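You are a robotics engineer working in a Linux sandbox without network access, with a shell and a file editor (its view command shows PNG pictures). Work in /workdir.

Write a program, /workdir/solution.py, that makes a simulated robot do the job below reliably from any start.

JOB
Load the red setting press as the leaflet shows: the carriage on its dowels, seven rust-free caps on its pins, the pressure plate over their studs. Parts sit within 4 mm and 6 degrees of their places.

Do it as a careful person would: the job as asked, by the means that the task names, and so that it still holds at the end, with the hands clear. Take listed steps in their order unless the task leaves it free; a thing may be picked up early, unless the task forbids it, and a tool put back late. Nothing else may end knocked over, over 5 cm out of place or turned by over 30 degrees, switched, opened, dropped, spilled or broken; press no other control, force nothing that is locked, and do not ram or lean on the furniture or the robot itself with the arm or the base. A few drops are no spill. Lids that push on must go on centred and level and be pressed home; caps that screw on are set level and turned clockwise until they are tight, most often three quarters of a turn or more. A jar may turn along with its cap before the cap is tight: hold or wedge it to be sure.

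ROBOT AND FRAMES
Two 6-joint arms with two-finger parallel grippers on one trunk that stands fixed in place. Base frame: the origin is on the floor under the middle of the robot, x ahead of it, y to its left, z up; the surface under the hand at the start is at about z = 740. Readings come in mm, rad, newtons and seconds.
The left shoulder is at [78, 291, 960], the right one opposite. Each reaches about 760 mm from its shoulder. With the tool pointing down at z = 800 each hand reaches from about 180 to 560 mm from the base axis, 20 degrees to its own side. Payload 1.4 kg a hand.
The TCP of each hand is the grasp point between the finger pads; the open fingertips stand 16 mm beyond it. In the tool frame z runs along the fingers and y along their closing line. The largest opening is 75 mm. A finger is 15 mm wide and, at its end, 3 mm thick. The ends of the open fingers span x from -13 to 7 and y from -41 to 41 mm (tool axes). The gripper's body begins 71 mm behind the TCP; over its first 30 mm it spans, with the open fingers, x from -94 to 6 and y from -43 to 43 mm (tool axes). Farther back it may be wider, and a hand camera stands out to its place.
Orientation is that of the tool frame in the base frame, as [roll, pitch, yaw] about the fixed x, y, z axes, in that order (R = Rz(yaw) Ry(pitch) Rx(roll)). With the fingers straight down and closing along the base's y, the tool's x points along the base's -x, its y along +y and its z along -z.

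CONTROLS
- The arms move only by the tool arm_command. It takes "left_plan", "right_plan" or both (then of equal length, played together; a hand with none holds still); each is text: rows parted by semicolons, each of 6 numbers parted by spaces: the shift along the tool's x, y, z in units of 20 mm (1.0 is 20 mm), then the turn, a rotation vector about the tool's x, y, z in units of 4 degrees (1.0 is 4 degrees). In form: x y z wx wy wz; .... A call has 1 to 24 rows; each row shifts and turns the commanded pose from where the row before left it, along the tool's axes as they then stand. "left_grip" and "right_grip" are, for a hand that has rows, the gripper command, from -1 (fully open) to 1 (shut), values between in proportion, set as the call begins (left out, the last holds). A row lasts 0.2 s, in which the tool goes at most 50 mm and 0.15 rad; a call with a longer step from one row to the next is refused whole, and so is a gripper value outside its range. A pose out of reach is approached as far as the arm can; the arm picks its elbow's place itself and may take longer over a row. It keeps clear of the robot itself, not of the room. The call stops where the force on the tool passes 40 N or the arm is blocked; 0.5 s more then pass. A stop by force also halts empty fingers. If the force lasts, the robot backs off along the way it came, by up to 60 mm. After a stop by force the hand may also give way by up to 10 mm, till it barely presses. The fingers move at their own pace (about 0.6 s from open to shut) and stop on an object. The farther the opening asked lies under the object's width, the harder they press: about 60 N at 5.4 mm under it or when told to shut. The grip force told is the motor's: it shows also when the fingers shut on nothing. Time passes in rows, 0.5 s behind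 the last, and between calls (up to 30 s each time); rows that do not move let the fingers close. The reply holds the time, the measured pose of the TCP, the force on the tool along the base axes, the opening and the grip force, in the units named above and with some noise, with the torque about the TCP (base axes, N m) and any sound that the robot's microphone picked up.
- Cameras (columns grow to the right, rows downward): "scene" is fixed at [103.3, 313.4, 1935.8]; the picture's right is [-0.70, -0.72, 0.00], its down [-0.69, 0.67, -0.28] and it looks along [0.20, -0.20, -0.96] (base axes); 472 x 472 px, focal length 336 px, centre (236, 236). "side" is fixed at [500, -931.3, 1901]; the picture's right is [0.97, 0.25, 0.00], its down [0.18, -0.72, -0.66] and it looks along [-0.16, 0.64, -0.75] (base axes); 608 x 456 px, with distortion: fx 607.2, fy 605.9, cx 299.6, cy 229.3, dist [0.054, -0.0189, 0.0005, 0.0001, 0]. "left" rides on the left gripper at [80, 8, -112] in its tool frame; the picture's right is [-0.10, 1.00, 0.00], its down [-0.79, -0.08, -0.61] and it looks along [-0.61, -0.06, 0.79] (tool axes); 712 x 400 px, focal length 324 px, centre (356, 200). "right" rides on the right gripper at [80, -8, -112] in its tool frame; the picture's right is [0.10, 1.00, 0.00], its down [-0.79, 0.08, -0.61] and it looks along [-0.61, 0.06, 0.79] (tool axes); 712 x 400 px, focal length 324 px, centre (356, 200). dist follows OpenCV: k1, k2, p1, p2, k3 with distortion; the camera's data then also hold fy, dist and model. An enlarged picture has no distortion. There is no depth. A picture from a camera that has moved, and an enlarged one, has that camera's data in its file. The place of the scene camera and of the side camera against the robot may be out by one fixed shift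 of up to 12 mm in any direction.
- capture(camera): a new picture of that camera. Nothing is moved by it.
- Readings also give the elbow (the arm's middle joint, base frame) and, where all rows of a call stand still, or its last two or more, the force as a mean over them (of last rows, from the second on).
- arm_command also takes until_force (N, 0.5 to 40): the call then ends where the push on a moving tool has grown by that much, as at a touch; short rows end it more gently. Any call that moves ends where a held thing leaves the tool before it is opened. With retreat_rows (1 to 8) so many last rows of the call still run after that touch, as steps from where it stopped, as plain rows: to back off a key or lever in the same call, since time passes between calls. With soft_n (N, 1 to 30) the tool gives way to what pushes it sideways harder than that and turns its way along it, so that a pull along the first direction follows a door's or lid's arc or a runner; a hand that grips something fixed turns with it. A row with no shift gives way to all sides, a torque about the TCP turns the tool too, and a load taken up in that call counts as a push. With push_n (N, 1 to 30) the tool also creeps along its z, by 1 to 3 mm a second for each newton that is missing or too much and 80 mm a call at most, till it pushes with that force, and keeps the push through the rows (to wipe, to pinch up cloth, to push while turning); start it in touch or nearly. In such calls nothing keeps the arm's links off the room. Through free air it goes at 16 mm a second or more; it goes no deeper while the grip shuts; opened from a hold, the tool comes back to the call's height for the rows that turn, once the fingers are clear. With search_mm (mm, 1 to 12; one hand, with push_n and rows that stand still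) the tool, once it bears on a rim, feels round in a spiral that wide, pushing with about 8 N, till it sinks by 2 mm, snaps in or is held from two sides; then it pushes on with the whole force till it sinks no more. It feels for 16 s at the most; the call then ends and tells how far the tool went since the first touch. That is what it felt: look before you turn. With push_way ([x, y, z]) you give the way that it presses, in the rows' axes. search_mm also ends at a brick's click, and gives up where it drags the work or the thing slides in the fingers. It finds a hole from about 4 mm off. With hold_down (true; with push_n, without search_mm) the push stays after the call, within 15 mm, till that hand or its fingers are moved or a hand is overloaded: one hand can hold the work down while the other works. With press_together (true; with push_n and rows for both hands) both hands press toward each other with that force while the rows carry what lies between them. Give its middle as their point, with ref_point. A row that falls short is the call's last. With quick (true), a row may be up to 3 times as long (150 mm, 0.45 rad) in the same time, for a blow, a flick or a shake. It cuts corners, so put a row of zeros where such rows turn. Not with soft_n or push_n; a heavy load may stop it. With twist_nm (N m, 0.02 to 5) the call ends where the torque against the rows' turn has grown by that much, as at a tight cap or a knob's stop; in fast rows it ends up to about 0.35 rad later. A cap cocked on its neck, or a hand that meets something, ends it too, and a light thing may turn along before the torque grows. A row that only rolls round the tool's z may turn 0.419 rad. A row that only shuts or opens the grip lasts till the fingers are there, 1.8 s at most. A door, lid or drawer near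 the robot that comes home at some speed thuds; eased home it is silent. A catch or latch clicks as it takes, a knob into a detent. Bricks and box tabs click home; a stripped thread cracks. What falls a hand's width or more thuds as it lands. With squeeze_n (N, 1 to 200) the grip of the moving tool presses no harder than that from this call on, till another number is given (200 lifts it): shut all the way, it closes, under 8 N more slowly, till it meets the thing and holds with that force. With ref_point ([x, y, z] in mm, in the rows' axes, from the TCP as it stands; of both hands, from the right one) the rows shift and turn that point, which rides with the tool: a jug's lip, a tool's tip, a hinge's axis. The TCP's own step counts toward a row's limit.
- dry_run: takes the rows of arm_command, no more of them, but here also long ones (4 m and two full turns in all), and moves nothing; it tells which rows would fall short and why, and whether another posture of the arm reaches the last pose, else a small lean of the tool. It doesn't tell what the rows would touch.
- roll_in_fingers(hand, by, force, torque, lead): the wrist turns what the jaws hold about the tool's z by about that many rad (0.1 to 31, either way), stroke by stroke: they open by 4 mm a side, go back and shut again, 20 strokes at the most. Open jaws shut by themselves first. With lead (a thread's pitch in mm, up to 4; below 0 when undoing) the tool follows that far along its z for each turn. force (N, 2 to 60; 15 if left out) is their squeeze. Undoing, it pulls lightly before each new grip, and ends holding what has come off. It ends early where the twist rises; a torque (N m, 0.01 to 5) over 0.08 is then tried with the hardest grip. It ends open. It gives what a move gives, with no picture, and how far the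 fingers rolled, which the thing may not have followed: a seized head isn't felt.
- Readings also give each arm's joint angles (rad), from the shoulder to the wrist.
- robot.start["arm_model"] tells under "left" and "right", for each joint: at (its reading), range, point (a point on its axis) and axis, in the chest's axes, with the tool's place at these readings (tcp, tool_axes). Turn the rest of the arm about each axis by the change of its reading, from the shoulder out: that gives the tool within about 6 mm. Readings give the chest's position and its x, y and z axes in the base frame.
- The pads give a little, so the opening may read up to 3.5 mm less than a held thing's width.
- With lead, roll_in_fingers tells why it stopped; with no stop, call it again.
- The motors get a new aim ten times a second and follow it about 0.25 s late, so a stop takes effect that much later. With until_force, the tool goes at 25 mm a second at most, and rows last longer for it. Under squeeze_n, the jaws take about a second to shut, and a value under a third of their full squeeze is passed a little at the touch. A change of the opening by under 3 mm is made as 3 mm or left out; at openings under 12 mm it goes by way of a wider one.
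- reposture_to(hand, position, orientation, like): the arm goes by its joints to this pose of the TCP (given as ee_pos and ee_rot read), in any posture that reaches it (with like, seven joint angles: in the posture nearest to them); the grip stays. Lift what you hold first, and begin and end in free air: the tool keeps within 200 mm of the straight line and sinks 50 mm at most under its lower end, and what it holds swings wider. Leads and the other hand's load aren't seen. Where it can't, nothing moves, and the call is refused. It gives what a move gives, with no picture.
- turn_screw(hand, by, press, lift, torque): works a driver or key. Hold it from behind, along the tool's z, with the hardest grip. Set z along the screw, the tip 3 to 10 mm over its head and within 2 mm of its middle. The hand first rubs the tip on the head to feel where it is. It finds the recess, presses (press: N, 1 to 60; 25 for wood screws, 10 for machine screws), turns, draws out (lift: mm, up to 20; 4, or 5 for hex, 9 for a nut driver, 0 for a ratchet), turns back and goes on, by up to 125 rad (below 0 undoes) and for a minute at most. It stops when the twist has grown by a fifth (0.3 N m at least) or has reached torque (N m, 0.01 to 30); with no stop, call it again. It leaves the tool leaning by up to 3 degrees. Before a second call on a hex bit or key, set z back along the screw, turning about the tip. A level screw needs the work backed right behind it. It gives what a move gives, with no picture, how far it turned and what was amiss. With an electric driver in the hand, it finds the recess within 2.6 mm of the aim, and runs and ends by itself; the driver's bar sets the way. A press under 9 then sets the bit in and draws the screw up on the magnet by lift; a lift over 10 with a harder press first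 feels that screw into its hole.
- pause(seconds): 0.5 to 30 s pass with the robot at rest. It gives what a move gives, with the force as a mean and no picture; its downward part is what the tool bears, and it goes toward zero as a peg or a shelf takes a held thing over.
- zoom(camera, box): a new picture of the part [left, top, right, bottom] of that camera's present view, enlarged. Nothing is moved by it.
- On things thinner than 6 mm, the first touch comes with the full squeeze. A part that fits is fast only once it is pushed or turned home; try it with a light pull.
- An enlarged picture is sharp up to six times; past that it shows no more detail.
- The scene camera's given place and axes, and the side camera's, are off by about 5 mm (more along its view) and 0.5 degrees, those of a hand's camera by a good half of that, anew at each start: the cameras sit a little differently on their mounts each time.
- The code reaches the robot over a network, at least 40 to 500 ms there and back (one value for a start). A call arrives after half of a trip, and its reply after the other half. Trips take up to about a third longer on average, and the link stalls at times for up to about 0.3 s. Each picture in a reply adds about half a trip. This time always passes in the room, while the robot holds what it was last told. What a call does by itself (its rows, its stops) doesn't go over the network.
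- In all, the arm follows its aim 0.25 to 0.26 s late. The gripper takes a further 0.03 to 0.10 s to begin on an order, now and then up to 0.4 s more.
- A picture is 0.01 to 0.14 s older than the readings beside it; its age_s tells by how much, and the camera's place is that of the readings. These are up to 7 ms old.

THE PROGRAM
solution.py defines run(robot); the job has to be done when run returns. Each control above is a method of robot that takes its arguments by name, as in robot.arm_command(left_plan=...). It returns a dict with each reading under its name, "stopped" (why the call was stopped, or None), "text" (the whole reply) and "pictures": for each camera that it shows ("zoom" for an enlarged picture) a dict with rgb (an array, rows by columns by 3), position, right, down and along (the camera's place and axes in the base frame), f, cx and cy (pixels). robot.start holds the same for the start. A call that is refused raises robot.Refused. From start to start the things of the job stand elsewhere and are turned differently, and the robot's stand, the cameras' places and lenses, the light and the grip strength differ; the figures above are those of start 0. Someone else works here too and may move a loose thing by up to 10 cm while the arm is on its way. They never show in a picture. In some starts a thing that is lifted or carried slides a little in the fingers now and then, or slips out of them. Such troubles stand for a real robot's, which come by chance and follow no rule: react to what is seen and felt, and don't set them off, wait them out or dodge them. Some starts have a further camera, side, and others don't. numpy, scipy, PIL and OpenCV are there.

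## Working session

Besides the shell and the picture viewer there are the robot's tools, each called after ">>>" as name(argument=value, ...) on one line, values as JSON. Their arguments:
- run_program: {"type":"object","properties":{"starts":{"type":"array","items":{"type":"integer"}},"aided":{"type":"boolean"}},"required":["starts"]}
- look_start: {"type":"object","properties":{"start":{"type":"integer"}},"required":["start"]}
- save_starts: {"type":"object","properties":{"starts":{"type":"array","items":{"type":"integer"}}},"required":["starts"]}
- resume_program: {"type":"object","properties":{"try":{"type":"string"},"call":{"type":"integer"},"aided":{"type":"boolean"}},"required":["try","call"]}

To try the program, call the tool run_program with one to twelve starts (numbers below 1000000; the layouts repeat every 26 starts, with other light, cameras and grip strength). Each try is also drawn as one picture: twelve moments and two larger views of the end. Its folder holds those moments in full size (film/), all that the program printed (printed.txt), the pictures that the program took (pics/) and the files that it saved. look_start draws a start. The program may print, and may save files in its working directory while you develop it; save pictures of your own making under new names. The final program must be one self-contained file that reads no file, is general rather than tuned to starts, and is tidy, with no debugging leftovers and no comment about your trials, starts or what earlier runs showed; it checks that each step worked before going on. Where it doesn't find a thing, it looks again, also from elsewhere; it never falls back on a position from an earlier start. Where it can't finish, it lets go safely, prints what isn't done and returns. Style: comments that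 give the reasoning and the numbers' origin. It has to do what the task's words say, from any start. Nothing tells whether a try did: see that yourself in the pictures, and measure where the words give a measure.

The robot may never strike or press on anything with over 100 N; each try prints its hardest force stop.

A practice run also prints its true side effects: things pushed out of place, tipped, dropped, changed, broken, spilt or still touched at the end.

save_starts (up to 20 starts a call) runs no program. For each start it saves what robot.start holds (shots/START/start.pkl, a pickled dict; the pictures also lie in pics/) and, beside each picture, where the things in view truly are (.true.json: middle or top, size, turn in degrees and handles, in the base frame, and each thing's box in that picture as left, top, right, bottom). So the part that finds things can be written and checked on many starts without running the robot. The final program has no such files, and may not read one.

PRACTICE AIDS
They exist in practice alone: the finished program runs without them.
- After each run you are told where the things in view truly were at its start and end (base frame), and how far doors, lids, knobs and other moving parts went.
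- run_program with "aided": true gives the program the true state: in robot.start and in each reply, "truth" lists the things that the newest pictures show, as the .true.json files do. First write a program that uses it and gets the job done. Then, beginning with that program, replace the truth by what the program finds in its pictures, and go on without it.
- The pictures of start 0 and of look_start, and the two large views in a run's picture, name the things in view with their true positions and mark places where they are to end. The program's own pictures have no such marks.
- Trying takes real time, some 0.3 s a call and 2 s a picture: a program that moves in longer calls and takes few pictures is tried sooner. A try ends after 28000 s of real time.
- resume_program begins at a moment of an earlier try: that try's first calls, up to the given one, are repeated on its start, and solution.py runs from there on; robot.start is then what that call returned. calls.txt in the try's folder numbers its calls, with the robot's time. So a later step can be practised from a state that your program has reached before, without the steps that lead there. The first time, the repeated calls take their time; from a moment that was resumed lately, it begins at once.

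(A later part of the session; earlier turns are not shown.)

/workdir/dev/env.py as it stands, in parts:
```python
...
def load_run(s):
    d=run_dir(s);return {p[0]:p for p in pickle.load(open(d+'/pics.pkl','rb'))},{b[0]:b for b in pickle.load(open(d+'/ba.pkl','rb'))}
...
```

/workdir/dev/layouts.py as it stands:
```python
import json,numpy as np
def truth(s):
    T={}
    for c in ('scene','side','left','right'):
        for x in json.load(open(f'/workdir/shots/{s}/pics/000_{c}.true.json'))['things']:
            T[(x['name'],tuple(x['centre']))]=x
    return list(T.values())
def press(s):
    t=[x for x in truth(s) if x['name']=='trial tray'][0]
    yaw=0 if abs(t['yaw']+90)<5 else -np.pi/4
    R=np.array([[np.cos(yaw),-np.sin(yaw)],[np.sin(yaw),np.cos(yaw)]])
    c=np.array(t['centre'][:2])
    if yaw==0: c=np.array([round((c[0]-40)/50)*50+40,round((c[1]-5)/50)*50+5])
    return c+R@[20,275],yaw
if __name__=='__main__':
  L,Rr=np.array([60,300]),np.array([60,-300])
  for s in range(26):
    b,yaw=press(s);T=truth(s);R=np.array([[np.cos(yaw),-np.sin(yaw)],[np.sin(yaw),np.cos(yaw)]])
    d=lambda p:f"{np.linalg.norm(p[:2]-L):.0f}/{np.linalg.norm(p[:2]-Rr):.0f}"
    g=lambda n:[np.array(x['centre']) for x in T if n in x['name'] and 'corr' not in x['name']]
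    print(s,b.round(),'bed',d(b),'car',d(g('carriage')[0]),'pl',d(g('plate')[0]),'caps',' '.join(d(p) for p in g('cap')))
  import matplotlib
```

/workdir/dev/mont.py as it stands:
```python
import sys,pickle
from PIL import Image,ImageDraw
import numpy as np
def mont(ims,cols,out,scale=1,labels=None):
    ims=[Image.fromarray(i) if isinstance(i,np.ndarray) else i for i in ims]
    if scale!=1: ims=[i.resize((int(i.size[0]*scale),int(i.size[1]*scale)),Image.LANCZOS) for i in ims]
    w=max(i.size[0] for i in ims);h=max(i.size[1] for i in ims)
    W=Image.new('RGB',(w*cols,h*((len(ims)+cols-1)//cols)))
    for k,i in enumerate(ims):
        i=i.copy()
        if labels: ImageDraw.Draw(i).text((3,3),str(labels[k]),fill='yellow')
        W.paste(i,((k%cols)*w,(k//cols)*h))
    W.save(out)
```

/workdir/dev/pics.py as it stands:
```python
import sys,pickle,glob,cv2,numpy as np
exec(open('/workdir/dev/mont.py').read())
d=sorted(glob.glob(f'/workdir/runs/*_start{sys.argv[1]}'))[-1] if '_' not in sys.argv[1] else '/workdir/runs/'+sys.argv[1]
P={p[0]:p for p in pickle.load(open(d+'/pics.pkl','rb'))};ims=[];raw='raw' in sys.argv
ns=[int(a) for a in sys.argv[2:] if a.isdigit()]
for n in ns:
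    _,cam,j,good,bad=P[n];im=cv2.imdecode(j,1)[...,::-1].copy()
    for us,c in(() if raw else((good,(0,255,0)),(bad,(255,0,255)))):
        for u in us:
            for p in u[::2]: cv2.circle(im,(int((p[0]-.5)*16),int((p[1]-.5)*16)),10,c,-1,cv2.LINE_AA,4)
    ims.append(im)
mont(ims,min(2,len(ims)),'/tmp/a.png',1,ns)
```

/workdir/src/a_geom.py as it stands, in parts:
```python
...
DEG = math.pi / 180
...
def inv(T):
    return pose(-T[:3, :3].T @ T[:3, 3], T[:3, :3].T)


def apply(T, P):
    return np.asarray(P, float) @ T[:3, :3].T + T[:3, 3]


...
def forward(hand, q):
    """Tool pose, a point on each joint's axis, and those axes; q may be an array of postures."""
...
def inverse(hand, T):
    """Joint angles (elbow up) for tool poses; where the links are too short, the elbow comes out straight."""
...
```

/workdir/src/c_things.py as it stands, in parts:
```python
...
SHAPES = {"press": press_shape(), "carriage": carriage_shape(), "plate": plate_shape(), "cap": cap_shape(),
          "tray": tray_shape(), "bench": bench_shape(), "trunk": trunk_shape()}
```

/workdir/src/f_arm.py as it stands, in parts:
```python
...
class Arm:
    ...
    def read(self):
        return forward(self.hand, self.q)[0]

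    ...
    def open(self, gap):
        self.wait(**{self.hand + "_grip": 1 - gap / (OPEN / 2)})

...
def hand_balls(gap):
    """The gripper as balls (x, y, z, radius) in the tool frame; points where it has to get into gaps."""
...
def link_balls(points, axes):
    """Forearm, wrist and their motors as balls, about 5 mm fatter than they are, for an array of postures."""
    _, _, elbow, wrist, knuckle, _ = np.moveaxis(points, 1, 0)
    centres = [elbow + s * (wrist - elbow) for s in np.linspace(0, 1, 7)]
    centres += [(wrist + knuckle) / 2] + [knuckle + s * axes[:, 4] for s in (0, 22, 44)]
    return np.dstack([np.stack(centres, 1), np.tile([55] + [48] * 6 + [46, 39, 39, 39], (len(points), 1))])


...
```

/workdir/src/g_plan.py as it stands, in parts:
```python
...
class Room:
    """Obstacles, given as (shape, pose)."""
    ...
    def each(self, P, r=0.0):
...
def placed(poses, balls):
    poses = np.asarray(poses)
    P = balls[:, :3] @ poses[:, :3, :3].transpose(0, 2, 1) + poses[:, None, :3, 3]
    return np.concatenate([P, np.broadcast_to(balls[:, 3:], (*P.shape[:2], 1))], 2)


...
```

```bash
cd /workdir && grep -n "" runs/022_start184/log.txt | grep -v LEAD | sed -n '60,330p' | cut -c1-190
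```

```text
60:[106] plan olive22 [  52.7 -399.2   -0.4] yaw -0.5 lean 0.0 cost 0.2 right  tilt 25 head -40 direct
61:[113]   pic42 left press12:0.86/0.3/4 carri14:0.84/0.4/3 olive16:0.87/1.0/2 blue18:0.70/0.2/0 rusty19:0.81/0.3/0 olive21:0.94/0.6/1 | no:  
62:[113] inspected olive16 True [-144.8  -98.     0.2] yaw -0.5 lean 0.1 TRUE olive  [261.0, -117.0, 779.0] y-140.0 t0
63:[113] plan olive16 [-144.8  -98.     0.2] yaw -0.5 lean 0.1 cost 0.2 left  tilt 25 head -70 direct
64:[113] take olive16
65:[114]     left rows 5 {'left_grip': 0.36} F [0.5 0.3 0.6] gap 23.7 
66:[116]   pic43 left press12:0.85/0.2/3 carri14:0.84/0.2/2 olive16:0.87/0.9/1 olive21:0.92/1.0/2 | no:  
67:[118]   pic44 left press12:0.82/0.2/3 carri14:0.85/0.2/2 olive16:0.78/0.9/0 olive21:0.94/0.7/1 | no:  
68:[119]     left rows 5 {'left_grip': 1.0} F [-0.5  1.   3.1] gap 14.3 
69:[121] FORCED DROP
70:[122]     go left [ 1.2  2.5 -1.8] [ 0.6 -0.6 -0.1] F [-0.3  1.4 -1.5]
71:[123]     left rows 5 {'left_grip': -0.06666666666666665} F [ 0.6 -0.5  0. ] gap 40.2 
72:[124]     left rows 5 {'left_grip': 1.0} F [ 0.2  1.2 -0.8] gap 0.0 
73:[125] TROUBLE the cap has slipped out
74:[126] plan olive21 [-190.4 -197.4    0.1] yaw -0.5 lean 0.0 cost 0.3 left  tilt 30 head -90 direct
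75:[126] plan olive22 [  52.7 -399.2   -0.4] yaw -0.5 lean 0.0 cost 0.2 right  tilt 25 head -40 direct
76:[132]   pic45 right brigh17:0.79/1.0/2 olive22:0.95/1.0/3 | no: pre:0.99/0.0/1 
77:[132] inspected olive22 True [  52.7 -398.9   -0.2] yaw -0.6 lean 0.0 TRUE olive  [457.0, -416.0, 779.0] y162.0 t0
78:[132] plan olive22 [  52.7 -398.9   -0.2] yaw -0.6 lean 0.0 cost 0.2 right  tilt 25 head -40 direct
79:[132] take olive22
80:[133]     right rows 5 {'right_grip': 0.36} F [-1.7 -0.2 -0.1] gap 24.2 
81:[135]   pic46 right brigh17:0.84/1.0/1 olive22:0.93/0.9/1 | no:  
82:[138]   pic47 right brigh17:0.83/0.9/0 olive22:0.91/0.9/2 | no:  
83:[139]     right rows 5 {'right_grip': 1.0} F [-0.1  0.7  0.9] gap 13.8 
84:[141]   pic48 right olive22:0.94/0.7/0 brigh17:0.84/1.0/1 | no:  
85:[141] set_down olive22
86:[144]   pic49 right olive22:0.85/0.7/0 press12:0.84/0.2/1 | no: car:0.94/0.1/0 
87:[147]   pic50 right olive22:0.86/0.7/0 press12:0.79/0.3/1 blue18:0.90/0.1/0 | no: car:0.92/0.1/0 
88:[150]   pic51 right olive22:0.85/0.7/0 press12:0.80/0.3/1 blue18:0.91/0.1/0 | no: car:0.93/0.1/0 
89:[153]   pic52 right olive22:0.85/0.7/0 press12:0.80/0.3/1 | no: car:0.93/0.1/0 
90:[156]   pic53 right olive22:0.85/0.5/0 press12:0.78/0.3/2 carri14:0.89/0.1/0 blue18:0.87/0.5/1 | no:  
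91:[167]   pic54 right olive22:0.87/0.4/0 press12:0.78/0.3/1 carri14:0.88/0.2/1 blue18:0.88/0.6/0 | no:  
92:[174]     right rows 5 {'right_grip': 0.36} F [ 0.3  0.3 -0.5] gap 23.9 
93:[175]   pic55 right press12:0.78/0.3/1 carri14:0.86/0.2/1 blue18:0.88/0.6/0 olive22:0.83/0.5/2 | no:  
94:[176]   set [-0.2  0.  -0.9] yaw 80.1 lean 0.6 tilt 24 head 41
95:[178]   pic56 right press12:0.81/0.3/1 carri14:0.90/0.2/0 blue18:0.91/0.7/1 olive22:0.92/0.8/1 | no:  
96:[178] inspected olive22 True [42.8 24.  47.5] yaw 80.1 lean 0.4 TRUE olive  [447.0, 4.0, 826.0] y-117.0 t0
97:[178] plan olive21 [-190.4 -197.4    0.1] yaw -0.7 lean 0.0 cost 0.3 left  tilt 30 head -90 direct
98:[186]   pic57 left brigh17:0.77/0.3/1 rusty19:0.78/0.7/2 brigh20:0.78/0.5/1 olive21:0.90/0.9/1 | no: pre:0.79/0.1/3 
99:[186] inspected olive21 True [-190.4 -197.4   -0. ] yaw -0.7 lean 0.0 TRUE olive  [216.0, -215.0, 779.0] y-179.0 t0
100:[186] plan olive21 [-190.4 -197.4   -0. ] yaw -0.7 lean 0.0 cost 0.3 left  tilt 30 head -90 direct
101:[186] take olive21
102:[187]     left rows 5 {'left_grip': 0.36} F [-0.7  0.1 -0.1] gap 23.9 
103:[189]   pic58 left rusty19:0.83/0.7/4 olive21:0.89/0.9/1 | no: pre:0.85/0.0/2 
104:[193]   pic59 left rusty19:0.74/0.6/1 olive21:0.88/0.9/0 | no: pre:0.77/0.0/1 
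105:[195]     left rows 5 {'left_grip': 1.0} F [-0.3 -1.8  2.3] gap 14.0 
106:[198]   pic60 left olive21:0.91/0.7/0 rusty19:0.83/0.6/4 brigh23:0.88/0.5/0 | no:  
107:[198] set_down olive21
108:[201]   pic61 left olive21:0.79/0.7/2 press12:0.81/0.2/2 rusty19:0.88/0.5/0 brigh23:0.87/1.0/0 | no: car:0.95/0.0/1 
109:[203]   pic62 left olive21:0.75/0.7/0 press12:0.78/0.3/1 rusty19:0.81/0.4/0 olive22:0.81/0.2/0 brigh23:0.85/1.0/0 | no: car:0.85/0.1/2 cap:0.77/0.1/1 
110:[206]   pic63 left olive21:0.75/0.6/0 press12:0.73/0.3/1 blue18:0.84/0.6/3 olive22:0.81/0.6/1 brigh23:0.84/0.9/0 | no: car:0.79/0.1/2 
111:[213]   pic64 left olive21:0.75/0.6/0 press12:0.73/0.3/2 blue18:0.82/0.6/2 olive22:0.80/0.7/1 brigh23:0.84/0.9/0 | no: car:0.76/0.1/1 
112:[219]     left rows 5 {'left_grip': 0.36} F [ 0.6 -0.4 -0.3] gap 23.9 
113:[220]   pic65 left press12:0.72/0.3/2 blue18:0.81/0.6/3 olive21:0.74/0.7/6 olive22:0.79/0.7/1 brigh23:0.82/0.9/0 | no: car:0.68/0.1/2 
114:[221]   set [ 0.4 -0.5 -0.5] yaw 40.1 lean 1.2 tilt 30 head -49
115:[223]   pic66 left press12:0.77/0.3/1 carri14:0.85/0.1/1 blue18:0.78/0.7/3 rusty19:0.82/0.5/0 olive21:0.82/0.8/1 olive22:0.83/0.7/2 brigh23:0.85/1.0/0 | no:  
116:[223] inspected olive21 True [  0.7 -51.4  47.5] yaw 40.1 lean 0.9 TRUE olive  [405.0, -70.0, 826.0] y-139.0 t0
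117:[226]   pic67 left press12:0.86/0.3/1 carri14:0.84/0.2/2 blue18:0.80/0.2/4 rusty19:0.83/0.3/0 olive21:0.81/0.8/2 | no:  
118:[245]   found olive24 0.95 [-209.9  -13.9   16.5] yaw 20.9 lean 89.0
119:[245] plan olive24 [-209.9  -13.9   16.5] yaw 20.9 lean 89.0 cost 40.4 left SIDE tilt -19 head 8 relay [-43.1 212. ] lean 90
120:[249]   pic84 left press12:0.81/0.3/2 carri14:0.85/0.6/2 blue18:0.82/0.8/1 rusty19:0.78/0.5/0 olive21:0.77/0.7/0 olive22:0.82/0.8/2 olive24:0.86/1.0/4 | no:  
121:[249] inspected olive24 True [-210.3  -14.7   18.4] yaw 63.4 lean 88.8 TRUE olive  [235.0, -29.0, 758.0] y97.0 t90
122:[249] plan olive24 [-210.3  -14.7   18.4] yaw 63.4 lean 88.8 cost 23.3 left SIDE tilt -19 head 8 relay [-162.  510.] lean 0
123:[249] take olive24
124:[250]     left rows 5 {'left_grip': -0.2533333333333334} F [-0.8  0.9 -0.6] gap 46.9 
125:[252]   pic85 left rusty19:0.79/0.6/0 brigh23:0.93/0.4/3 olive24:0.90/0.8/4 | no: pre:0.82/0.1/3 car:0.87/0.1/1 
126:[255]   pic86 left rusty19:0.83/0.5/0 olive24:0.83/0.9/2 | no: pre:0.87/0.1/2 
127:[256]     left rows 5 {'until_force': 15.0} F [-1.4  1.6  9.3] gap 46.7 
128:[257]   pic87 left rusty19:0.86/0.2/0 olive24:0.76/1.0/2 | no: pre:0.80/0.1/1 
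129:[258]     left rows 3 {} F [-1.2  1.2 16.5] gap 46.7 
130:[259]     left rows 3 {} F [-1.8  0.9 21.7] gap 46.5 
131:[260]     left rows 3 {} F [-2.9  0.4 26.2] gap 46.2 
132:[261]     left rows 5 {'left_grip': 1.0} F [-0.3  1.4  3.7] gap 35.0 stopped in row 1 (left hand): the force on the tool passed its limit at 40 N (the readings are from after the stop); 
133:[263]   pic88 left rusty19:0.81/0.7/2 brigh23:0.93/0.3/0 | no: cap:0.28/0.9/9 cap:0.46/0.8/4 pre:0.84/0.1/3 car:0.86/0.1/2 
134:[263] TROUBLE the cap does not show in the fingers
135:[268]   pic89 left  | no: cap:0.09/0.8/2 cap:0.16/0.7/9 
136:[270]     left rows 5 {'left_grip': -0.2533333333333334} F [1.2 0.4 0.3] gap 47.1 
137:[271]   pic90 left  | no: cap:0.10/0.8/4 MISSED olive24
138:[275]   pic91 left plate15:0.88/0.5/9 | no:  
139:[279]   pic92 left press12:0.84/0.3/2 carri14:0.84/0.2/3 blue18:0.75/0.2/4 rusty19:0.83/0.5/1 olive21:0.80/0.8/2 | no:  
140:[298]   found olive25 0.95 [-210.1  -12.9   17.2] yaw 27.6 lean 88.8
141:[298] plan olive25 [-210.1  -12.9   17.2] yaw 27.6 lean 88.8 cost 22.8 left SIDE tilt -19 head 8 relay [108. 585.] lean 0
142:[302]   pic109 left press12:0.85/0.3/1 carri14:0.86/0.6/2 blue18:0.83/0.8/1 rusty19:0.79/0.5/0 olive21:0.87/0.2/1 olive22:0.82/0.8/1 olive25:0.87/1.0/3 | no:  
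143:[302] inspected olive25 True [-210.3  -13.6   18.5] yaw 70.8 lean 89.0 TRUE olive  [235.0, -27.0, 758.0] y98.0 t90
144:[302] plan olive25 [-210.3  -13.6   18.5] yaw 70.8 lean 89.0 cost 23.4 left SIDE tilt -19 head 9 relay [108. 585.] lean 0
145:[302] take olive25
146:[303]     left rows 5 {'left_grip': -0.2533333333333334} F [ 0.1  0.  -0.2] gap 47.1 
147:[305]   pic110 left rusty19:0.83/0.6/0 brigh23:0.93/0.4/2 olive25:0.91/0.8/2 | no: pre:0.84/0.1/2 car:0.89/0.1/1 
148:[307]   pic111 left rusty19:0.83/0.5/0 olive25:0.84/0.9/2 | no: pre:0.88/0.1/1 
149:[309]   pic112 left rusty19:0.86/0.2/1 olive25:0.76/1.0/2 | no: pre:0.82/0.1/2 
150:[310]     left rows 3 {} F [-1.3  1.1 21.9] gap 46.7 
151:[311]     left rows 3 {} F [-2.3  2.  24. ] gap 46.7 
152:[312]     left rows 3 {} F [-2.2  1.8 27.6] gap 46.7 
153:[313]     left rows 3 {} F [-3.1  3.  29.6] gap 46.7 
154:[314]     left rows 5 {'left_grip': 1.0} F [-3.3  2.4 25.6] gap 35.0 
155:[317]   pic113 left olive25:0.84/0.8/1 rusty19:0.82/0.7/2 brigh23:0.93/0.4/1 | no: pre:0.86/0.1/3 car:0.87/0.1/2 
156:[317] set_down olive25
157:[322]   pic114 left olive25:0.87/0.8/0 press12:0.92/0.5/5 plate15:0.62/0.3/1 | no:  
158:[323]     left rows 9 {'until_force': 15.0} F [1.  1.4 4.4] gap 35.0 stopped in row 7 (left hand): the force on the tool changed by as much as was asked; the commanded pose now lies on t
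159:[323]     go left [ -0.4   1.4 -17.1] [ 0.5 -0.8 -0.4] F [1.  1.4 4.4]
160:[323] CAUGHT
161:[324]   pic115 left olive25:0.87/0.8/0 press12:0.94/0.5/6 plate15:0.78/1.0/3 | no:  
162:[329]   pic116 left olive25:0.85/0.8/0 press12:0.94/0.6/4 plate15:0.65/0.4/1 | no:  
163:[330]     left rows 9 {'until_force': 15.0} F [-0.1 -1.2  0.9] gap 35.0 stopped in row 7 (left hand): the force on the tool changed by as much as was asked; the commanded pose now lies o
164:[330]     go left [  0.1   1.  -15. ] [ 0.4 -1.9 -0.4] F [-0.1 -1.2  0.9]
165:[330] CAUGHT
166:[331]   pic117 left olive25:0.86/0.8/0 press12:0.94/0.5/2 plate15:0.77/1.0/2 | no:  
167:[336]   pic118 left olive25:0.85/0.8/0 press12:0.94/0.6/1 plate15:0.64/0.4/1 | no:  
168:[337]     left rows 9 {'until_force': 15.0} F [-0.6 -2.8  2.1] gap 35.0 stopped in row 7 (left hand): the force on the tool changed by as much as was asked; the commanded pose now lies o
169:[337]     go left [ -1.2  -0.4 -14.7] [ 0.1 -1.7 -0.6] F [-0.6 -2.8  2.1]
170:[337] CAUGHT
171:[338]   pic119 left olive25:0.87/0.8/0 press12:0.94/0.5/5 plate15:0.78/1.0/2 | no:  
172:[340] TROUBLE the cap does not go onto its seat
173:[344]   pic120 left olive25:0.89/0.8/0 press12:0.94/0.6/1 plate15:0.64/0.4/0 | no:  
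174:[345]     left rows 24 {'until_force': 15.0} F [-0.1 -1.8  1.7] gap 35.0 stopped in row 20 (left hand): the force on the tool changed by as much as was asked; the commanded pose now lies
175:[346]     left rows 5 {'left_grip': -0.2533333333333334} F [0.5 1.5 3.4] gap 46.9 
176:[347]   pic121 left press12:0.94/0.3/2 | no: pla:0.45/1.0/9 cap:0.35/0.9/3 MISSED plate15 olive25
177:[347]   found plate26 0.75 [ 72.7 282.3  -0.6] yaw 38.6 lean 0.2
178:[352]   pic122 left  | no:  
179:[352]   found olive27 0.82 [102.7 585.4  13.5] yaw 75.0 lean 88.5
180:[352] plan olive27 [102.7 585.4  13.5] yaw 75.0 lean 88.5 cost 5.7 left  tilt -28 head 156 direct
181:[354]   pic123 left olive27:0.81/1.0/0 | no:  
182:[354] inspected olive27 True [102.8 585.7  13.4] yaw 75.3 lean 88.4 TRUE olive  [474.0, 575.0, 758.0] y64.0 t90
183:[354] plan olive27 [102.8 585.7  13.4] yaw 75.3 lean 88.4 cost 5.7 left  tilt -28 head 156 direct
184:[354] take olive27
185:[355]     left rows 5 {'left_grip': 0.36} F [-1.6 -0.6 -0.8] gap 23.9 
186:[358]   pic124 left olive27:0.94/1.0/2 | no:  
187:[361]   pic125 left olive27:0.92/1.0/0 | no:  
188:[363]   pic126 left olive27:0.89/0.8/1 | no:  
189:[364]     left rows 5 {'left_grip': 1.0} F [ 0.7 -0.1  0.8] gap 14.0 
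190:[367]   pic127 left olive27:0.96/0.6/0 | no:  
191:[367] set_down olive27
192:[371]   pic128 left olive27:0.83/0.6/3 press12:0.91/0.2/6 olive21:0.77/0.2/2 | no:  
193:[371]   SLID olive27 [ 0.3  0.2 -1.6] [ 0.  -0.3 -0.1] gap 14.0
194:[373]   pic129 left olive27:0.81/0.6/1 press12:0.93/0.3/6 blue18:0.80/0.3/0 olive21:0.73/0.6/2 | no: car:0.94/0.0/0 
195:[375]   pic130 left olive27:0.75/0.6/1 press12:0.82/0.3/3 carri14:0.84/0.2/0 blue18:0.80/0.5/2 olive21:0.78/0.7/1 | no:  
196:[380]   pic131 left olive27:0.73/0.6/1 press12:0.81/0.4/7 carri14:0.84/0.2/0 blue18:0.77/0.6/1 olive21:0.77/0.7/1 | no:  
197:[384]   pic132 left olive27:0.70/0.6/0 press12:0.79/0.4/1 carri14:0.85/0.3/0 blue18:0.81/0.5/1 olive21:0.77/0.6/1 | no:  
198:[388]     left rows 5 {'left_grip': 0.36} F [ 1.  -0.4 -0.6] gap 23.9 
199:[389]   pic133 left press12:0.78/0.4/4 carri14:0.83/0.3/1 blue18:0.82/0.4/0 olive21:0.75/0.7/1 olive27:0.72/0.8/2 | no:  
200:[390]   set [ 0.4  0.  -0.3] yaw 0.0 lean 0.2 tilt 61 head 11
201:[392]   pic134 left press12:0.78/0.4/1 carri14:0.86/0.4/1 blue18:0.81/0.3/0 rusty19:0.85/0.4/0 olive21:0.81/0.4/0 olive22:0.74/0.9/2 brigh23:0.86/1.0/0 olive27:0.74/0.8/2 | no:  
202:[392] inspected olive27 True [-42.1  24.5  48. ] yaw 0.0 lean 0.1 TRUE olive  [363.0, 5.0, 826.0] y-153.0 t0
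203:[392] plan brigh17 [ 201.9 -275.1   -0.8] yaw -0.9 lean 0.1 cost 0.3 right  tilt 30 head -0 direct
204:[392] plan brigh20 [ -57.3 -172.8   -0. ] yaw -0.9 lean 0.1 cost 1.7 right  tilt 45 head 90 direct
205:[392] plan brigh23 [-153.6 -438.     0.1] yaw -0.9 lean 0.0 cost 0.5 right  tilt 25 head 50 direct
206:[400]   pic135 right brigh17:0.81/1.0/1 | no: pre:0.99/0.1/1 
207:[400] inspected brigh17 True [ 201.9 -275.1   -0.7] yaw -0.9 lean 0.1 TRUE bright [605.0, -293.0, 779.0] y-49.0 t0
208:[400] plan brigh17 [ 201.9 -275.1   -0.7] yaw -0.9 lean 0.1 cost 0.3 right  tilt 30 head -0 direct
209:[400] take brigh17
210:[401]     right rows 5 {'right_grip': 0.36} F [-0.4  0.1 -0.4] gap 23.9 
211:[403]   pic136 right brigh17:0.81/0.9/1 | no: pre:0.99/0.1/0 
212:[407]   pic137 right press12:0.99/0.2/0 brigh17:0.76/0.9/1 | no:  
213:[409]     right rows 5 {'right_grip': 1.0} F [-2.7  0.3  1.1] gap 14.0 
214:[411]   pic138 right brigh17:0.88/0.7/1 | no: pre:0.99/0.1/2 
215:[411] set_down brigh17
216:[414]   pic139 right brigh17:0.94/0.7/0 press12:0.89/0.3/1 olive22:0.89/0.7/0 | no: car:0.93/0.0/0 
217:[417]   pic140 right brigh17:0.92/0.7/0 press12:0.84/0.3/2 blue18:0.89/0.5/0 olive22:0.88/0.5/0 olive27:0.88/0.3/0 | no: car:0.90/0.1/0 
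218:[419]   pic141 right brigh17:0.93/0.7/0 press12:0.84/0.3/1 blue18:0.90/0.5/0 olive22:0.88/0.6/0 olive27:0.88/0.3/0 | no: car:0.90/0.1/0 
219:[421]   pic142 right brigh17:0.79/0.5/2 press12:0.73/0.3/10 blue18:0.90/0.7/1 olive21:0.86/0.5/1 olive22:0.92/0.7/0 olive27:0.88/0.6/1 | no: car:0.88/0.1/0 
220:[428]   pic143 right brigh17:0.92/0.4/0 press12:0.74/0.2/6 blue18:0.91/0.7/1 olive21:0.86/0.6/0 olive22:0.91/0.5/0 olive27:0.88/0.7/1 | no: car:0.89/0.1/0 
221:[430]     right rows 5 {'right_grip': 0.36} F [ 0.2  0.6 -0.5] gap 23.9 
222:[431]   pic144 right press12:0.79/0.2/2 brigh17:0.88/0.6/2 blue18:0.90/0.7/1 olive21:0.86/0.5/0 olive22:0.93/0.4/0 olive27:0.86/0.7/1 | no: car:0.89/0.1/0 
223:[432]   set [-0.5 -0.4 -0. ] yaw 30.0 lean 0.6 tilt 30 head 31
224:[434]   pic145 right press12:0.83/0.3/0 carri14:0.91/0.2/1 brigh17:0.91/0.9/1 blue18:0.93/0.6/0 olive21:0.92/0.8/1 olive22:0.92/0.5/0 olive27:0.90/0.9/0 | no:  
225:[434] inspected brigh17 True [ 42.7 -26.   48.1] yaw 30.0 lean 0.3 TRUE bright [447.0, -46.0, 826.0] y-18.0 t0
226:[434] plan brigh20 [ -57.4 -172.8   -0. ] yaw -1.0 lean 0.1 cost 1.6 right  tilt 45 head 90 direct
227:[434] plan brigh23 [-153.6 -437.9    0.2] yaw -1.0 lean 0.0 cost 0.6 right  tilt 25 head 50 direct
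228:[437]   pic146 right brigh23:0.74/1.0/1 | no:  
229:[437] inspected brigh23 True [-153.6 -437.9    0.1] yaw -1.0 lean 0.1 TRUE bright [253.0, -454.0, 779.0] y112.0 t0
230:[437] plan brigh23 [-153.6 -437.9    0.1] yaw -1.0 lean 0.1 cost 0.6 right  tilt 25 head 50 direct
231:[437] take brigh23
232:[438]     right rows 5 {'right_grip': 0.36} F [0.6 0.6 0.5] gap 23.9 
233:[441]   pic147 right press12:0.92/0.2/1 brigh23:0.79/0.9/3 | no:  
234:[446]   pic148 right brigh23:0.80/0.9/0 | no:  
235:[449]     right rows 5 {'right_grip': 1.0} F [ 0.8 -0.8  0.4] gap 14.0 
236:[451]   pic149 right brigh23:0.90/0.7/1 press12:0.92/0.4/2 | no: car:0.90/0.1/1 
237:[451] set_down brigh23
238:[455]   pic150 right brigh23:0.91/0.7/0 press12:0.84/0.2/1 brigh17:0.90/0.2/0 olive22:0.90/0.7/0 | no: car:0.86/0.0/0 
239:[457]   pic151 right brigh23:0.88/0.7/0 press12:0.83/0.2/0 brigh17:0.93/0.5/0 blue18:0.87/0.4/0 olive22:0.91/0.7/0 | no: car:0.93/0.0/0 
240:[460]   pic152 right brigh23:0.86/0.5/0 press12:0.78/0.2/1 brigh17:0.91/0.6/1 blue18:0.86/0.7/1 olive21:0.84/0.2/0 olive22:0.91/0.7/0 olive27:0.85/0.6/1 | no:  
241:[466]   pic153 right brigh23:0.85/0.4/0 press12:0.79/0.2/1 brigh17:0.91/0.6/0 blue18:0.83/0.7/1 olive21:0.78/0.3/0 olive22:0.90/0.6/0 olive27:0.87/0.6/0 | no:  
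242:[469]     right rows 5 {'right_grip': 0.36} F [ 0.3  1.6 -0.1] gap 24.2 
243:[470]   pic154 right press12:0.77/0.2/1 brigh17:0.92/0.6/1 blue18:0.86/0.7/1 olive21:0.81/0.3/0 olive22:0.90/0.6/0 brigh23:0.88/0.6/3 olive27:0.86/0.6/0 | no:  
244:[471]   set [-0.9 -0.1 -0.4] yaw -10.0 lean 0.5 tilt 25 head 41
245:[473]   pic155 right press12:0.85/0.3/1 brigh17:0.95/0.7/0 blue18:0.87/0.8/1 olive21:0.83/0.3/0 olive22:0.90/0.7/0 brigh23:0.91/0.7/0 olive27:0.88/0.7/0 | no: car:0.97/0.0/0 
246:[473] inspected brigh23 True [-1.  49.3 47.8] yaw -10.0 lean 0.4 TRUE bright [404.0, 29.0, 826.0] y103.0 t0
247:[473] plan brigh20 [ -57.3 -172.8   -0. ] yaw -1.0 lean 0.1 cost 1.6 right  tilt 45 head 90 direct
248:[476]   pic156 right press12:0.92/0.4/7 carri14:0.94/0.3/1 blue18:0.92/0.2/0 rusty19:0.91/0.7/0 brigh20:0.81/1.0/0 brigh23:0.91/0.4/0 olive27:0.91/0.8/0 | no:  
249:[476] inspected brigh20 True [ -57.2 -172.9    0. ] yaw -1.0 lean 0.0 TRUE bright [348.0, -192.0, 779.0] y-25.0 t0
250:[476] plan brigh20 [ -57.2 -172.9    0. ] yaw -1.0 lean 0.0 cost 1.6 right  tilt 45 head 90 direct
251:[476] take brigh20
252:[477]     right rows 5 {'right_grip': 0.36} F [ 0.3 -0.1 -0.9] gap 24.2 
253:[479]   pic157 right press12:0.92/0.1/0 rusty19:0.82/0.2/1 brigh20:0.92/0.6/1 | no:  
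254:[483]   pic158 right press12:0.97/0.2/0 rusty19:0.69/0.5/2 brigh20:0.90/0.4/1 | no:  
255:[489]     right rows 5 {'right_grip': 1.0} F [ 0.4 -0.1 -0.6] gap 14.0 
256:[492]   pic159 right brigh20:0.90/0.6/1 press12:0.93/0.2/1 blue18:0.79/0.4/1 olive21:0.87/0.2/0 olive22:0.88/0.3/0 brigh23:0.93/0.4/0 | no:  
257:[492] set_down brigh20
258:[496]   pic160 right brigh20:0.90/0.7/0 press12:0.91/0.4/2 blue18:0.90/0.3/0 olive22:0.90/0.5/0 brigh23:0.94/0.5/0 | no:  
259:[499]   pic161 right brigh20:0.91/0.6/0 press12:0.89/0.4/1 blue18:0.88/0.3/0 olive21:0.94/0.3/0 olive22:0.92/0.5/0 brigh23:0.93/0.6/0 olive27:0.86/0.5/0 | no:  
260:[501]   pic162 right brigh20:0.92/0.6/0 press12:0.82/0.4/2 blue18:0.82/0.4/0 olive21:0.95/0.4/0 olive22:0.88/0.4/0 brigh23:0.90/0.5/0 olive27:0.83/0.8/2 | no: car:0.98/0.1/0 
261:[508]   pic163 right brigh20:0.91/0.6/0 press12:0.80/0.3/1 blue18:0.81/0.3/0 olive21:0.95/0.3/0 olive22:0.82/0.3/0 brigh23:0.90/0.5/1 olive27:0.83/0.8/1 | no: car:0.97/0.1/0 
262:[511]     right rows 5 {'right_grip': 0.36} F [ 0.6 -0.7 -0.5] gap 24.2 
263:[512]   pic164 right press12:0.79/0.3/2 blue18:0.77/0.2/0 brigh20:0.87/0.8/1 olive21:0.95/0.2/0 olive22:0.88/0.3/0 brigh23:0.88/0.5/1 olive27:0.83/0.8/1 | no: car:0.98/0.1/0 
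264:[513]   set [-0.4 -0.2 -0. ] yaw -100.1 lean 0.5 tilt 45 head -9
265:[515]   pic165 right press12:0.85/0.5/2 carri14:0.97/0.2/1 brigh17:0.91/0.7/0 blue18:0.85/0.4/0 brigh20:0.88/0.9/1 olive21:0.88/0.8/0 olive22:0.88/0.2/0 brigh23:0.94/0.3/0 olive27:0.92/0
266:[515] inspected brigh20 True [-43.3 -26.   48. ] yaw -100.1 lean 0.2 TRUE bright [362.0, -46.0, 826.0] y-120.0 t0
267:[515] plan plate26 [ 73.1 281.8  -0.5] yaw 39.1 lean 0.2 cost 0.3 left  tilt 25 head 40 direct
268:[521]   pic166 left  | no: pre:0.97/0.1/1 pla:0.15/1.0/2 MISSED plate26
269:[521]   found plate28 0.90 [137.1 329.   -0.1] yaw 34.6 lean 0.0
270:[521] inspected plate26 False [ 73.1 281.8  -0.5] yaw 39.0 lean 0.2 TRUE pressu [540.0, 307.0, 758.0] y125.0 t0
271:[521] TROUBLE the plate is not where it was
272:[521] plan plate28 [137.1 329.   -0.1] yaw 34.6 lean 0.0 cost 0.3 left  tilt 25 head -14 direct
273:[523]   pic167 left plate28:0.91/1.0/2 | no: pre:0.98/0.1/1 
274:[523] inspected plate28 True [137.1 330.   -0.2] yaw 34.7 lean 0.0 TRUE pressu [540.0, 307.0, 758.0] y125.0 t0
275:[523] plan plate28 [137.1 330.   -0.2] yaw 34.7 lean 0.0 cost 0.3 left  tilt 25 head -14 direct
276:[523] take plate28
277:[524]     left rows 5 {'left_grip': -0.17333333333333334} F [-0.1  0.7 -0.1] gap 43.9 
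278:[526]   pic168 left plate28:0.91/0.7/1 | no: pre:0.98/0.1/1 
279:[528]   pic169 left press12:0.98/0.1/0 plate28:0.83/0.8/2 | no:  
280:[530]   pic170 left plate28:0.78/0.8/0 | no: pre:0.99/0.1/0 
281:[532]     left rows 5 {'left_grip': 1.0} F [-1.3  0.1 -0.1] gap 29.2 
282:[534]   pic171 left plate28:0.77/0.7/0 | no: pre:0.98/0.1/1 
283:[534] set_down plate28
284:[537]   pic172 left plate28:0.80/0.7/0 press12:0.76/0.2/1 rusty19:0.79/0.3/0 | no:  
285:[539]   pic173 left plate28:0.80/0.7/0 press12:0.78/0.2/2 | no:  
286:[542]   pic174 left plate28:0.86/0.6/0 press12:0.73/0.2/2 brigh20:0.77/0.3/2 olive22:0.84/0.2/0 brigh23:0.82/0.2/1 olive27:0.85/0.2/0 | no: car:0.94/0.0/0 
287:[546]     left rows 5 {'left_grip': -0.17333333333333334} F [ 0.1 -0.1  0.2] gap 44.2 
288:[547]   pic175 left press12:0.73/0.2/1 plate28:0.86/0.7/3 brigh20:0.75/0.3/1 olive22:0.81/0.2/0 brigh23:0.78/0.2/0 olive27:0.87/0.2/0 | no: car:0.93/0.0/0 
289:[548]   set [ 0.4  0.6 -1. ] yaw 0.1 lean 0.1 tilt 26 head -49
290:[550]   pic176 left press12:0.77/0.3/1 plate28:0.94/0.7/0 brigh17:0.67/0.2/0 rusty19:0.82/0.5/0 brigh20:0.72/0.4/2 olive21:0.79/0.2/0 olive22:0.74/0.2/0 brigh23:0.71/0.2/0 olive27:0.82/0
291:[550] inspected plate28 True [  0.   -0.2 110.1] yaw 0.0 lean 0.1 TRUE pressu [405.0, -20.0, 867.0] y90.0 t0
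292:[553] lead pct [ 5.1  8.6 10.6 11.7]
```

```bash
cd /workdir && python3 dev/pics.py 184 86 87 88 112 113 114 115 121
```

```text
(no output)
```

View /tmp/a.png

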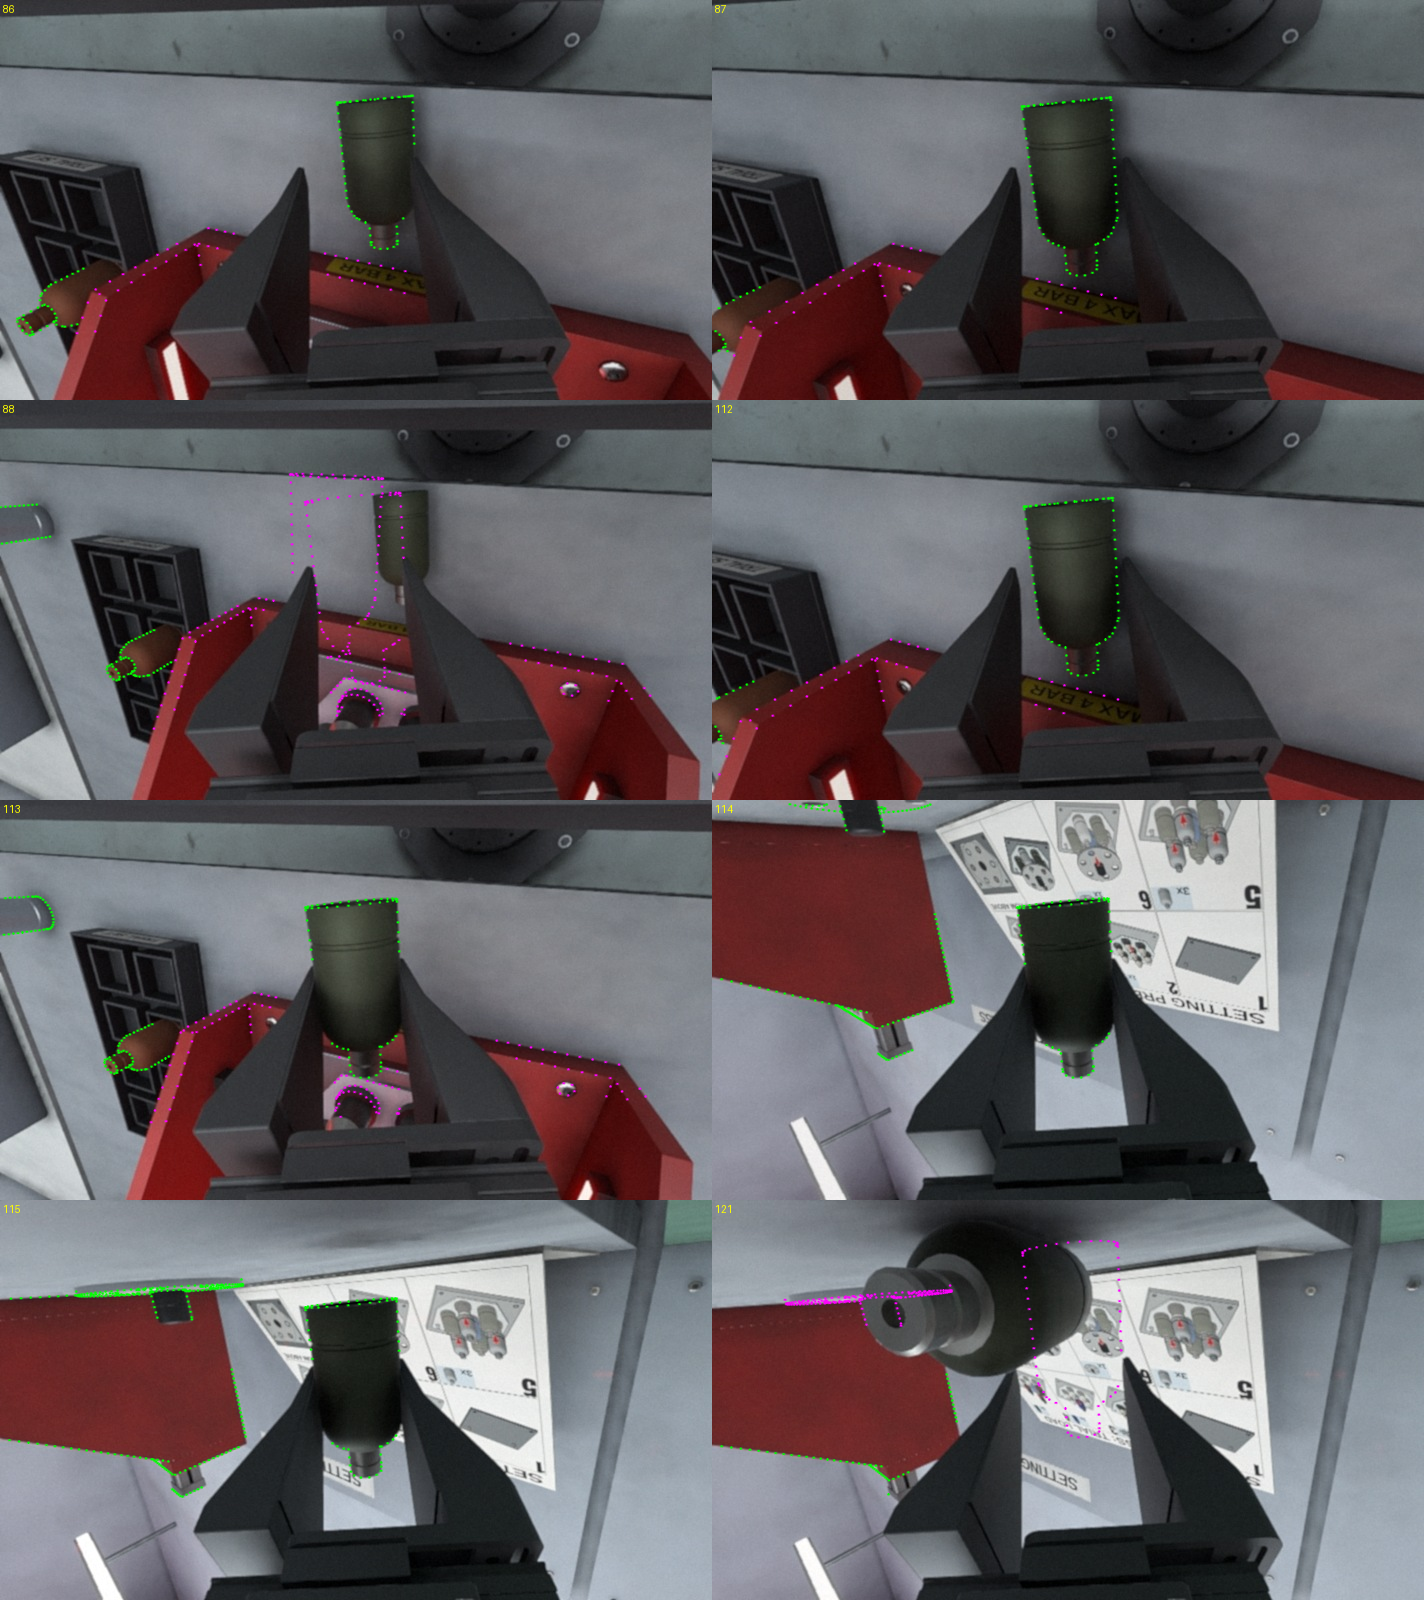

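```bash
cd /workdir && cat > /tmp/t1.py <<'E'
exec(open('/workdir/dev/env.py').read())
P,B=load_run(184)
for n in (86,87,112,115,117,119,121):
    b=B[n];hand,T,gap=b[5][0];th=b[6];press=[X for k,X in th if k=='press'][0]
    room=Room([(SHAPES[k],X) for k,X in th if k in('press','tray','carriage','plate')]+[(SHAPES['bench'],press),(SHAPES['trunk'],np.eye(4))])
    hb=hand_balls(gap);H=placed([T],hb)[0];d=room.each(H[:,:3],H[:,3]);i=np.argsort(d)[:4]
    q=inverse(hand,T);_,pts,ax=forward(hand,q[None]);L=link_balls(pts,ax)[0];dl=room.each(L[:,:3],L[:,3])
    print(n,'tcp',T[:3,3],'cam',b[3][:3,3],'q',q/DEG);print('   ',[(hb[j].round().tolist(),round(d[j],1)) for j in i]);print('    links',dl.round(),apply(inv(press),L[-4:,:3]).round().tolist())
E
python3 /tmp/t1.py
```

```text
86 tcp [227.15 -23.58 799.22] cam [179.87  15.32 916.86] q [-46.23  35.35 109.49  31.51 -25.44 -52.55]
    [([-94.0, -43.0, -64.0, 1.0], np.float64(15.2)), ([-82.0, 10.0, -77.0, 14.0], np.float64(16.0)), ([-94.0, -51.0, -64.0, 0.0], np.float64(17.0)), ([-82.0, -10.0, -77.0, 14.0], np.float64(17.5))]
    links [30. 30. 30. 30. 30. 30. 30. 30. 30. 30. 30.] [[-89.0, 51.0, 233.0], [-88.0, 50.0, 196.0], [-73.0, 34.0, 197.0], [-58.0, 18.0, 198.0]]
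87 tcp [227.75 -23.18 771.54] cam [180.55  16.86 888.86] q [-46.05  39.53 110.42  26.28 -25.71 -51.97]
    [([-94.0, -43.0, -64.0, 1.0], np.float64(5.1)), ([-8.0, 26.0, 16.0, 0.0], np.float64(6.5)), ([-82.0, 10.0, -77.0, 14.0], np.float64(6.8)), ([-94.0, -51.0, -64.0, 0.0], np.float64(7.0))]
    links [30. 30. 30. 30. 30. 30. 30. 30. 30. 30. 30.] [[-89.0, 52.0, 205.0], [-87.0, 51.0, 168.0], [-72.0, 35.0, 169.0], [-57.0, 19.0, 171.0]]
112 tcp [226.91 -21.81 772.18] cam [179.37  17.5  889.71] q [-45.81  38.89 111.68  25.22 -25.98 -53.1 ]
    [([-94.0, -43.0, -64.0, 1.0], np.float64(5.7)), ([-94.0, -51.0, -64.0, 0.0], np.float64(5.8)), ([-82.0, -10.0, -77.0, 14.0], np.float64(6.6)), ([-8.0, 26.0, 16.0, 0.0], np.float64(7.1))]
    links [30. 30. 30. 30. 30. 30. 30. 30. 30. 30. 30.] [[-90.0, 56.0, 205.0], [-88.0, 54.0, 168.0], [-73.0, 38.0, 169.0], [-58.0, 22.0, 171.0]]
115 tcp [492.68 581.49 799.97] cam [397.28 664.2  759.11] q [ 49.15  63.47  65.92  44.49 -71.2   82.48]
    [([87.0, 0.0, -118.0, 25.0], np.float64(4.3)), ([-25.0, -10.0, -77.0, 14.0], np.float64(30.0)), ([-25.0, 10.0, -77.0, 14.0], np.float64(30.0)), ([-25.0, 31.0, -77.0, 14.0], np.float64(30.0))]
    links [30. 30. 30. 30. 30. 30. 30. 30. 30. 30. 30.] [[-13.0, 683.0, 192.0], [-10.0, 685.0, 155.0], [4.0, 702.0, 158.0], [19.0, 718.0, 160.0]]
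117 tcp [492.82 580.37 797.22] cam [396.73 663.41 758.67] q [ 48.85  63.82  65.19  45.38 -70.14  82.32]
    [([87.0, 0.0, -118.0, 25.0], np.float64(3.8)), ([-25.0, -10.0, -77.0, 14.0], np.float64(30.0)), ([-25.0, 10.0, -77.0, 14.0], np.float64(30.0)), ([-25.0, 31.0, -77.0, 14.0], np.float64(30.0))]
    links [30. 30. 30. 30. 30. 30. 30. 30. 30. 30. 30.] [[-11.0, 682.0, 192.0], [-8.0, 684.0, 155.0], [6.0, 701.0, 157.0], [21.0, 717.0, 159.0]]
119 tcp [493.71 582.52 796.93] cam [397.42 665.35 758.51] q [ 48.92  64.    64.89  44.95 -70.06  81.98]
    [([87.0, 0.0, -118.0, 25.0], np.float64(5.7)), ([-25.0, -10.0, -77.0, 14.0], np.float64(30.0)), ([-25.0, 10.0, -77.0, 14.0], np.float64(30.0)), ([-25.0, 31.0, -77.0, 14.0], np.float64(30.0))]
    links [30. 30. 30. 30. 30. 30. 30. 30. 30. 30. 30.] [[-11.0, 683.0, 192.0], [-8.0, 686.0, 155.0], [7.0, 702.0, 157.0], [21.0, 718.0, 160.0]]
121 tcp [494.34 580.05 797.58] cam [399.57 664.03 757.96] q [ 48.79  63.58  65.94  44.22 -70.64  83.  ]
    [([87.0, 0.0, -118.0, 25.0], np.float64(4.7)), ([-25.0, -10.0, -77.0, 14.0], np.float64(30.0)), ([-25.0, 10.0, -77.0, 14.0], np.float64(30.0)), ([-25.0, 31.0, -77.0, 14.0], np.float64(30.0))]
    links [30. 30. 30. 30. 30. 30. 30. 30. 30. 30. 30.] [[-11.0, 681.0, 191.0], [-8.0, 684.0, 154.0], [6.0, 700.0, 157.0], [21.0, 716.0, 159.0]]
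```

```bash
cd /workdir && cat > /tmp/t1.py <<'E'
exec(open('/workdir/dev/env.py').read())
P,B=load_run(184)
for n in (87,112):
    b=B[n];hand,T,gap=b[5][0];th=b[6];press=[X for k,X in th if k=='press'][0]
    print(press);print(inv(press)@T)
    for p in [(-7.5,23.5,16),(-7.5,-23.5,16),(6,23.5,16),(-94,-43,-64),(-94,43,-64),(-94,0,-71),(-94,-43,-71),(-94,43,-71),(-70,-45,-45),(-70,45,-45)]: print(p,apply(inv(press)@T,p))
    print([ (k,(inv(press)@X)[:3,3]) for k,X in th])
E
python3 /tmp/t1.py; ls runs/022_start184/film | head -20
```

```text
[[  1.    -0.01   0.   402.7 ]
 [  0.01   1.     0.   -13.91]
 [  0.     0.     1.   740.  ]
 [  0.     0.     0.     1.  ]]
[[  -0.95   -0.12   -0.28 -175.06]
 [  -0.02    0.94   -0.34   -6.92]
 [   0.3    -0.32   -0.9    31.54]
 [   0.      0.      0.      1.  ]]
(-7.5, 23.5, 16) [-175.16    9.89    7.42]
(-7.5, -23.5, 16) [-169.47  -34.3    22.39]
(6, 23.5, 16) [-188.03    9.61   11.48]
(-94, -43, -64) [-62.57 -23.62  74.54]
(-94, 43, -64) [-72.97  57.24  47.15]
(-94, 0, -71) [-65.84  19.19  67.14]
(-94, -43, -71) [-60.64 -21.24  80.83]
(-94, 43, -71) [-71.04  59.62  53.45]
(-70, -45, -45) [-90.45 -32.46  65.3 ]
(-70, 45, -45) [-101.34   52.15   36.64]
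[('press', array([0., 0., 0.])), ('tray', array([ -15.04, -277.28,    0.93])), ('carriage', array([ 0.03, -0.69, 35.37])), ('plate', array([135.53, 329.45,  -0.02])), ('cap', array([ 201.96, -275.07,   -0.86])), ('cap', array([-0.79, -0.29, 47.68])), ('cap', array([ -46.79, -245.4 ,    6.16])), ('cap', array([ -57.37, -172.79,    0.04])), ('cap', array([  0.36, -50.74,  47.6 ])), ('cap', array([42.9 , 23.85, 47.5 ])), ('cap', array([-153.51, -438.06,   -0.08])), ('cap', array([-210.19,  -14.8 ,   17.12]))]
[[  1.    -0.02   0.   402.14]
 [  0.02   1.     0.   -13.34]
 [  0.     0.     1.   740.  ]
 [  0.     0.     0.     1.  ]]
[[  -0.95   -0.14   -0.27 -175.34]
 [  -0.04    0.94   -0.35   -5.83]
 [   0.31   -0.32   -0.9    32.18]
 [   0.      0.      0.      1.  ]]
(-7.5, 23.5, 16) [-175.9    10.89    8.01]
(-7.5, -23.5, 16) [-169.25  -33.12   23.09]
(6, 23.5, 16) [-188.74   10.36   12.13]
(-94, -43, -64) [-62.32 -20.12  74.67]
(-94, 43, -64) [-74.49  60.42  47.06]
(-94, 0, -71) [-66.49  22.59  67.14]
(-94, -43, -71) [-60.41 -17.68  80.94]
(-94, 43, -71) [-72.58  62.86  53.34]
(-70, -45, -45) [-90.07 -29.55  65.6 ]
(-70, 45, -45) [-102.8    54.73   36.72]
[('press', array([0., 0., 0.])), ('tray', array([ -15.2 , -277.19,    1.32])), ('carriage', array([-0.03, -0.67, 35.38])), ('plate', array([135.49, 329.4 ,   0.04])), ('cap', array([ 201.94, -275.08,   -0.86])), ('cap', array([-0.78, -0.32, 47.81])), ('cap', array([ -46.84, -245.41,    6.2 ])), ('cap', array([ -57.34, -172.78,   -0.  ])), ('cap', array([  0.33, -50.67,  47.6 ])), ('cap', array([42.83, 23.86, 47.6 ])), ('cap', array([-153.55, -437.98,    0.02])), ('cap', array([-210.18,  -13.78,   17.41]))]
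00_0s.png
01_62s.png
02_88s.png
03_126s.png
04_179s.png
05_257s.png
06_325s.png
07_446s.png
08_670s.png
09_882s.png
10_979s.png
11_1145s.png
```

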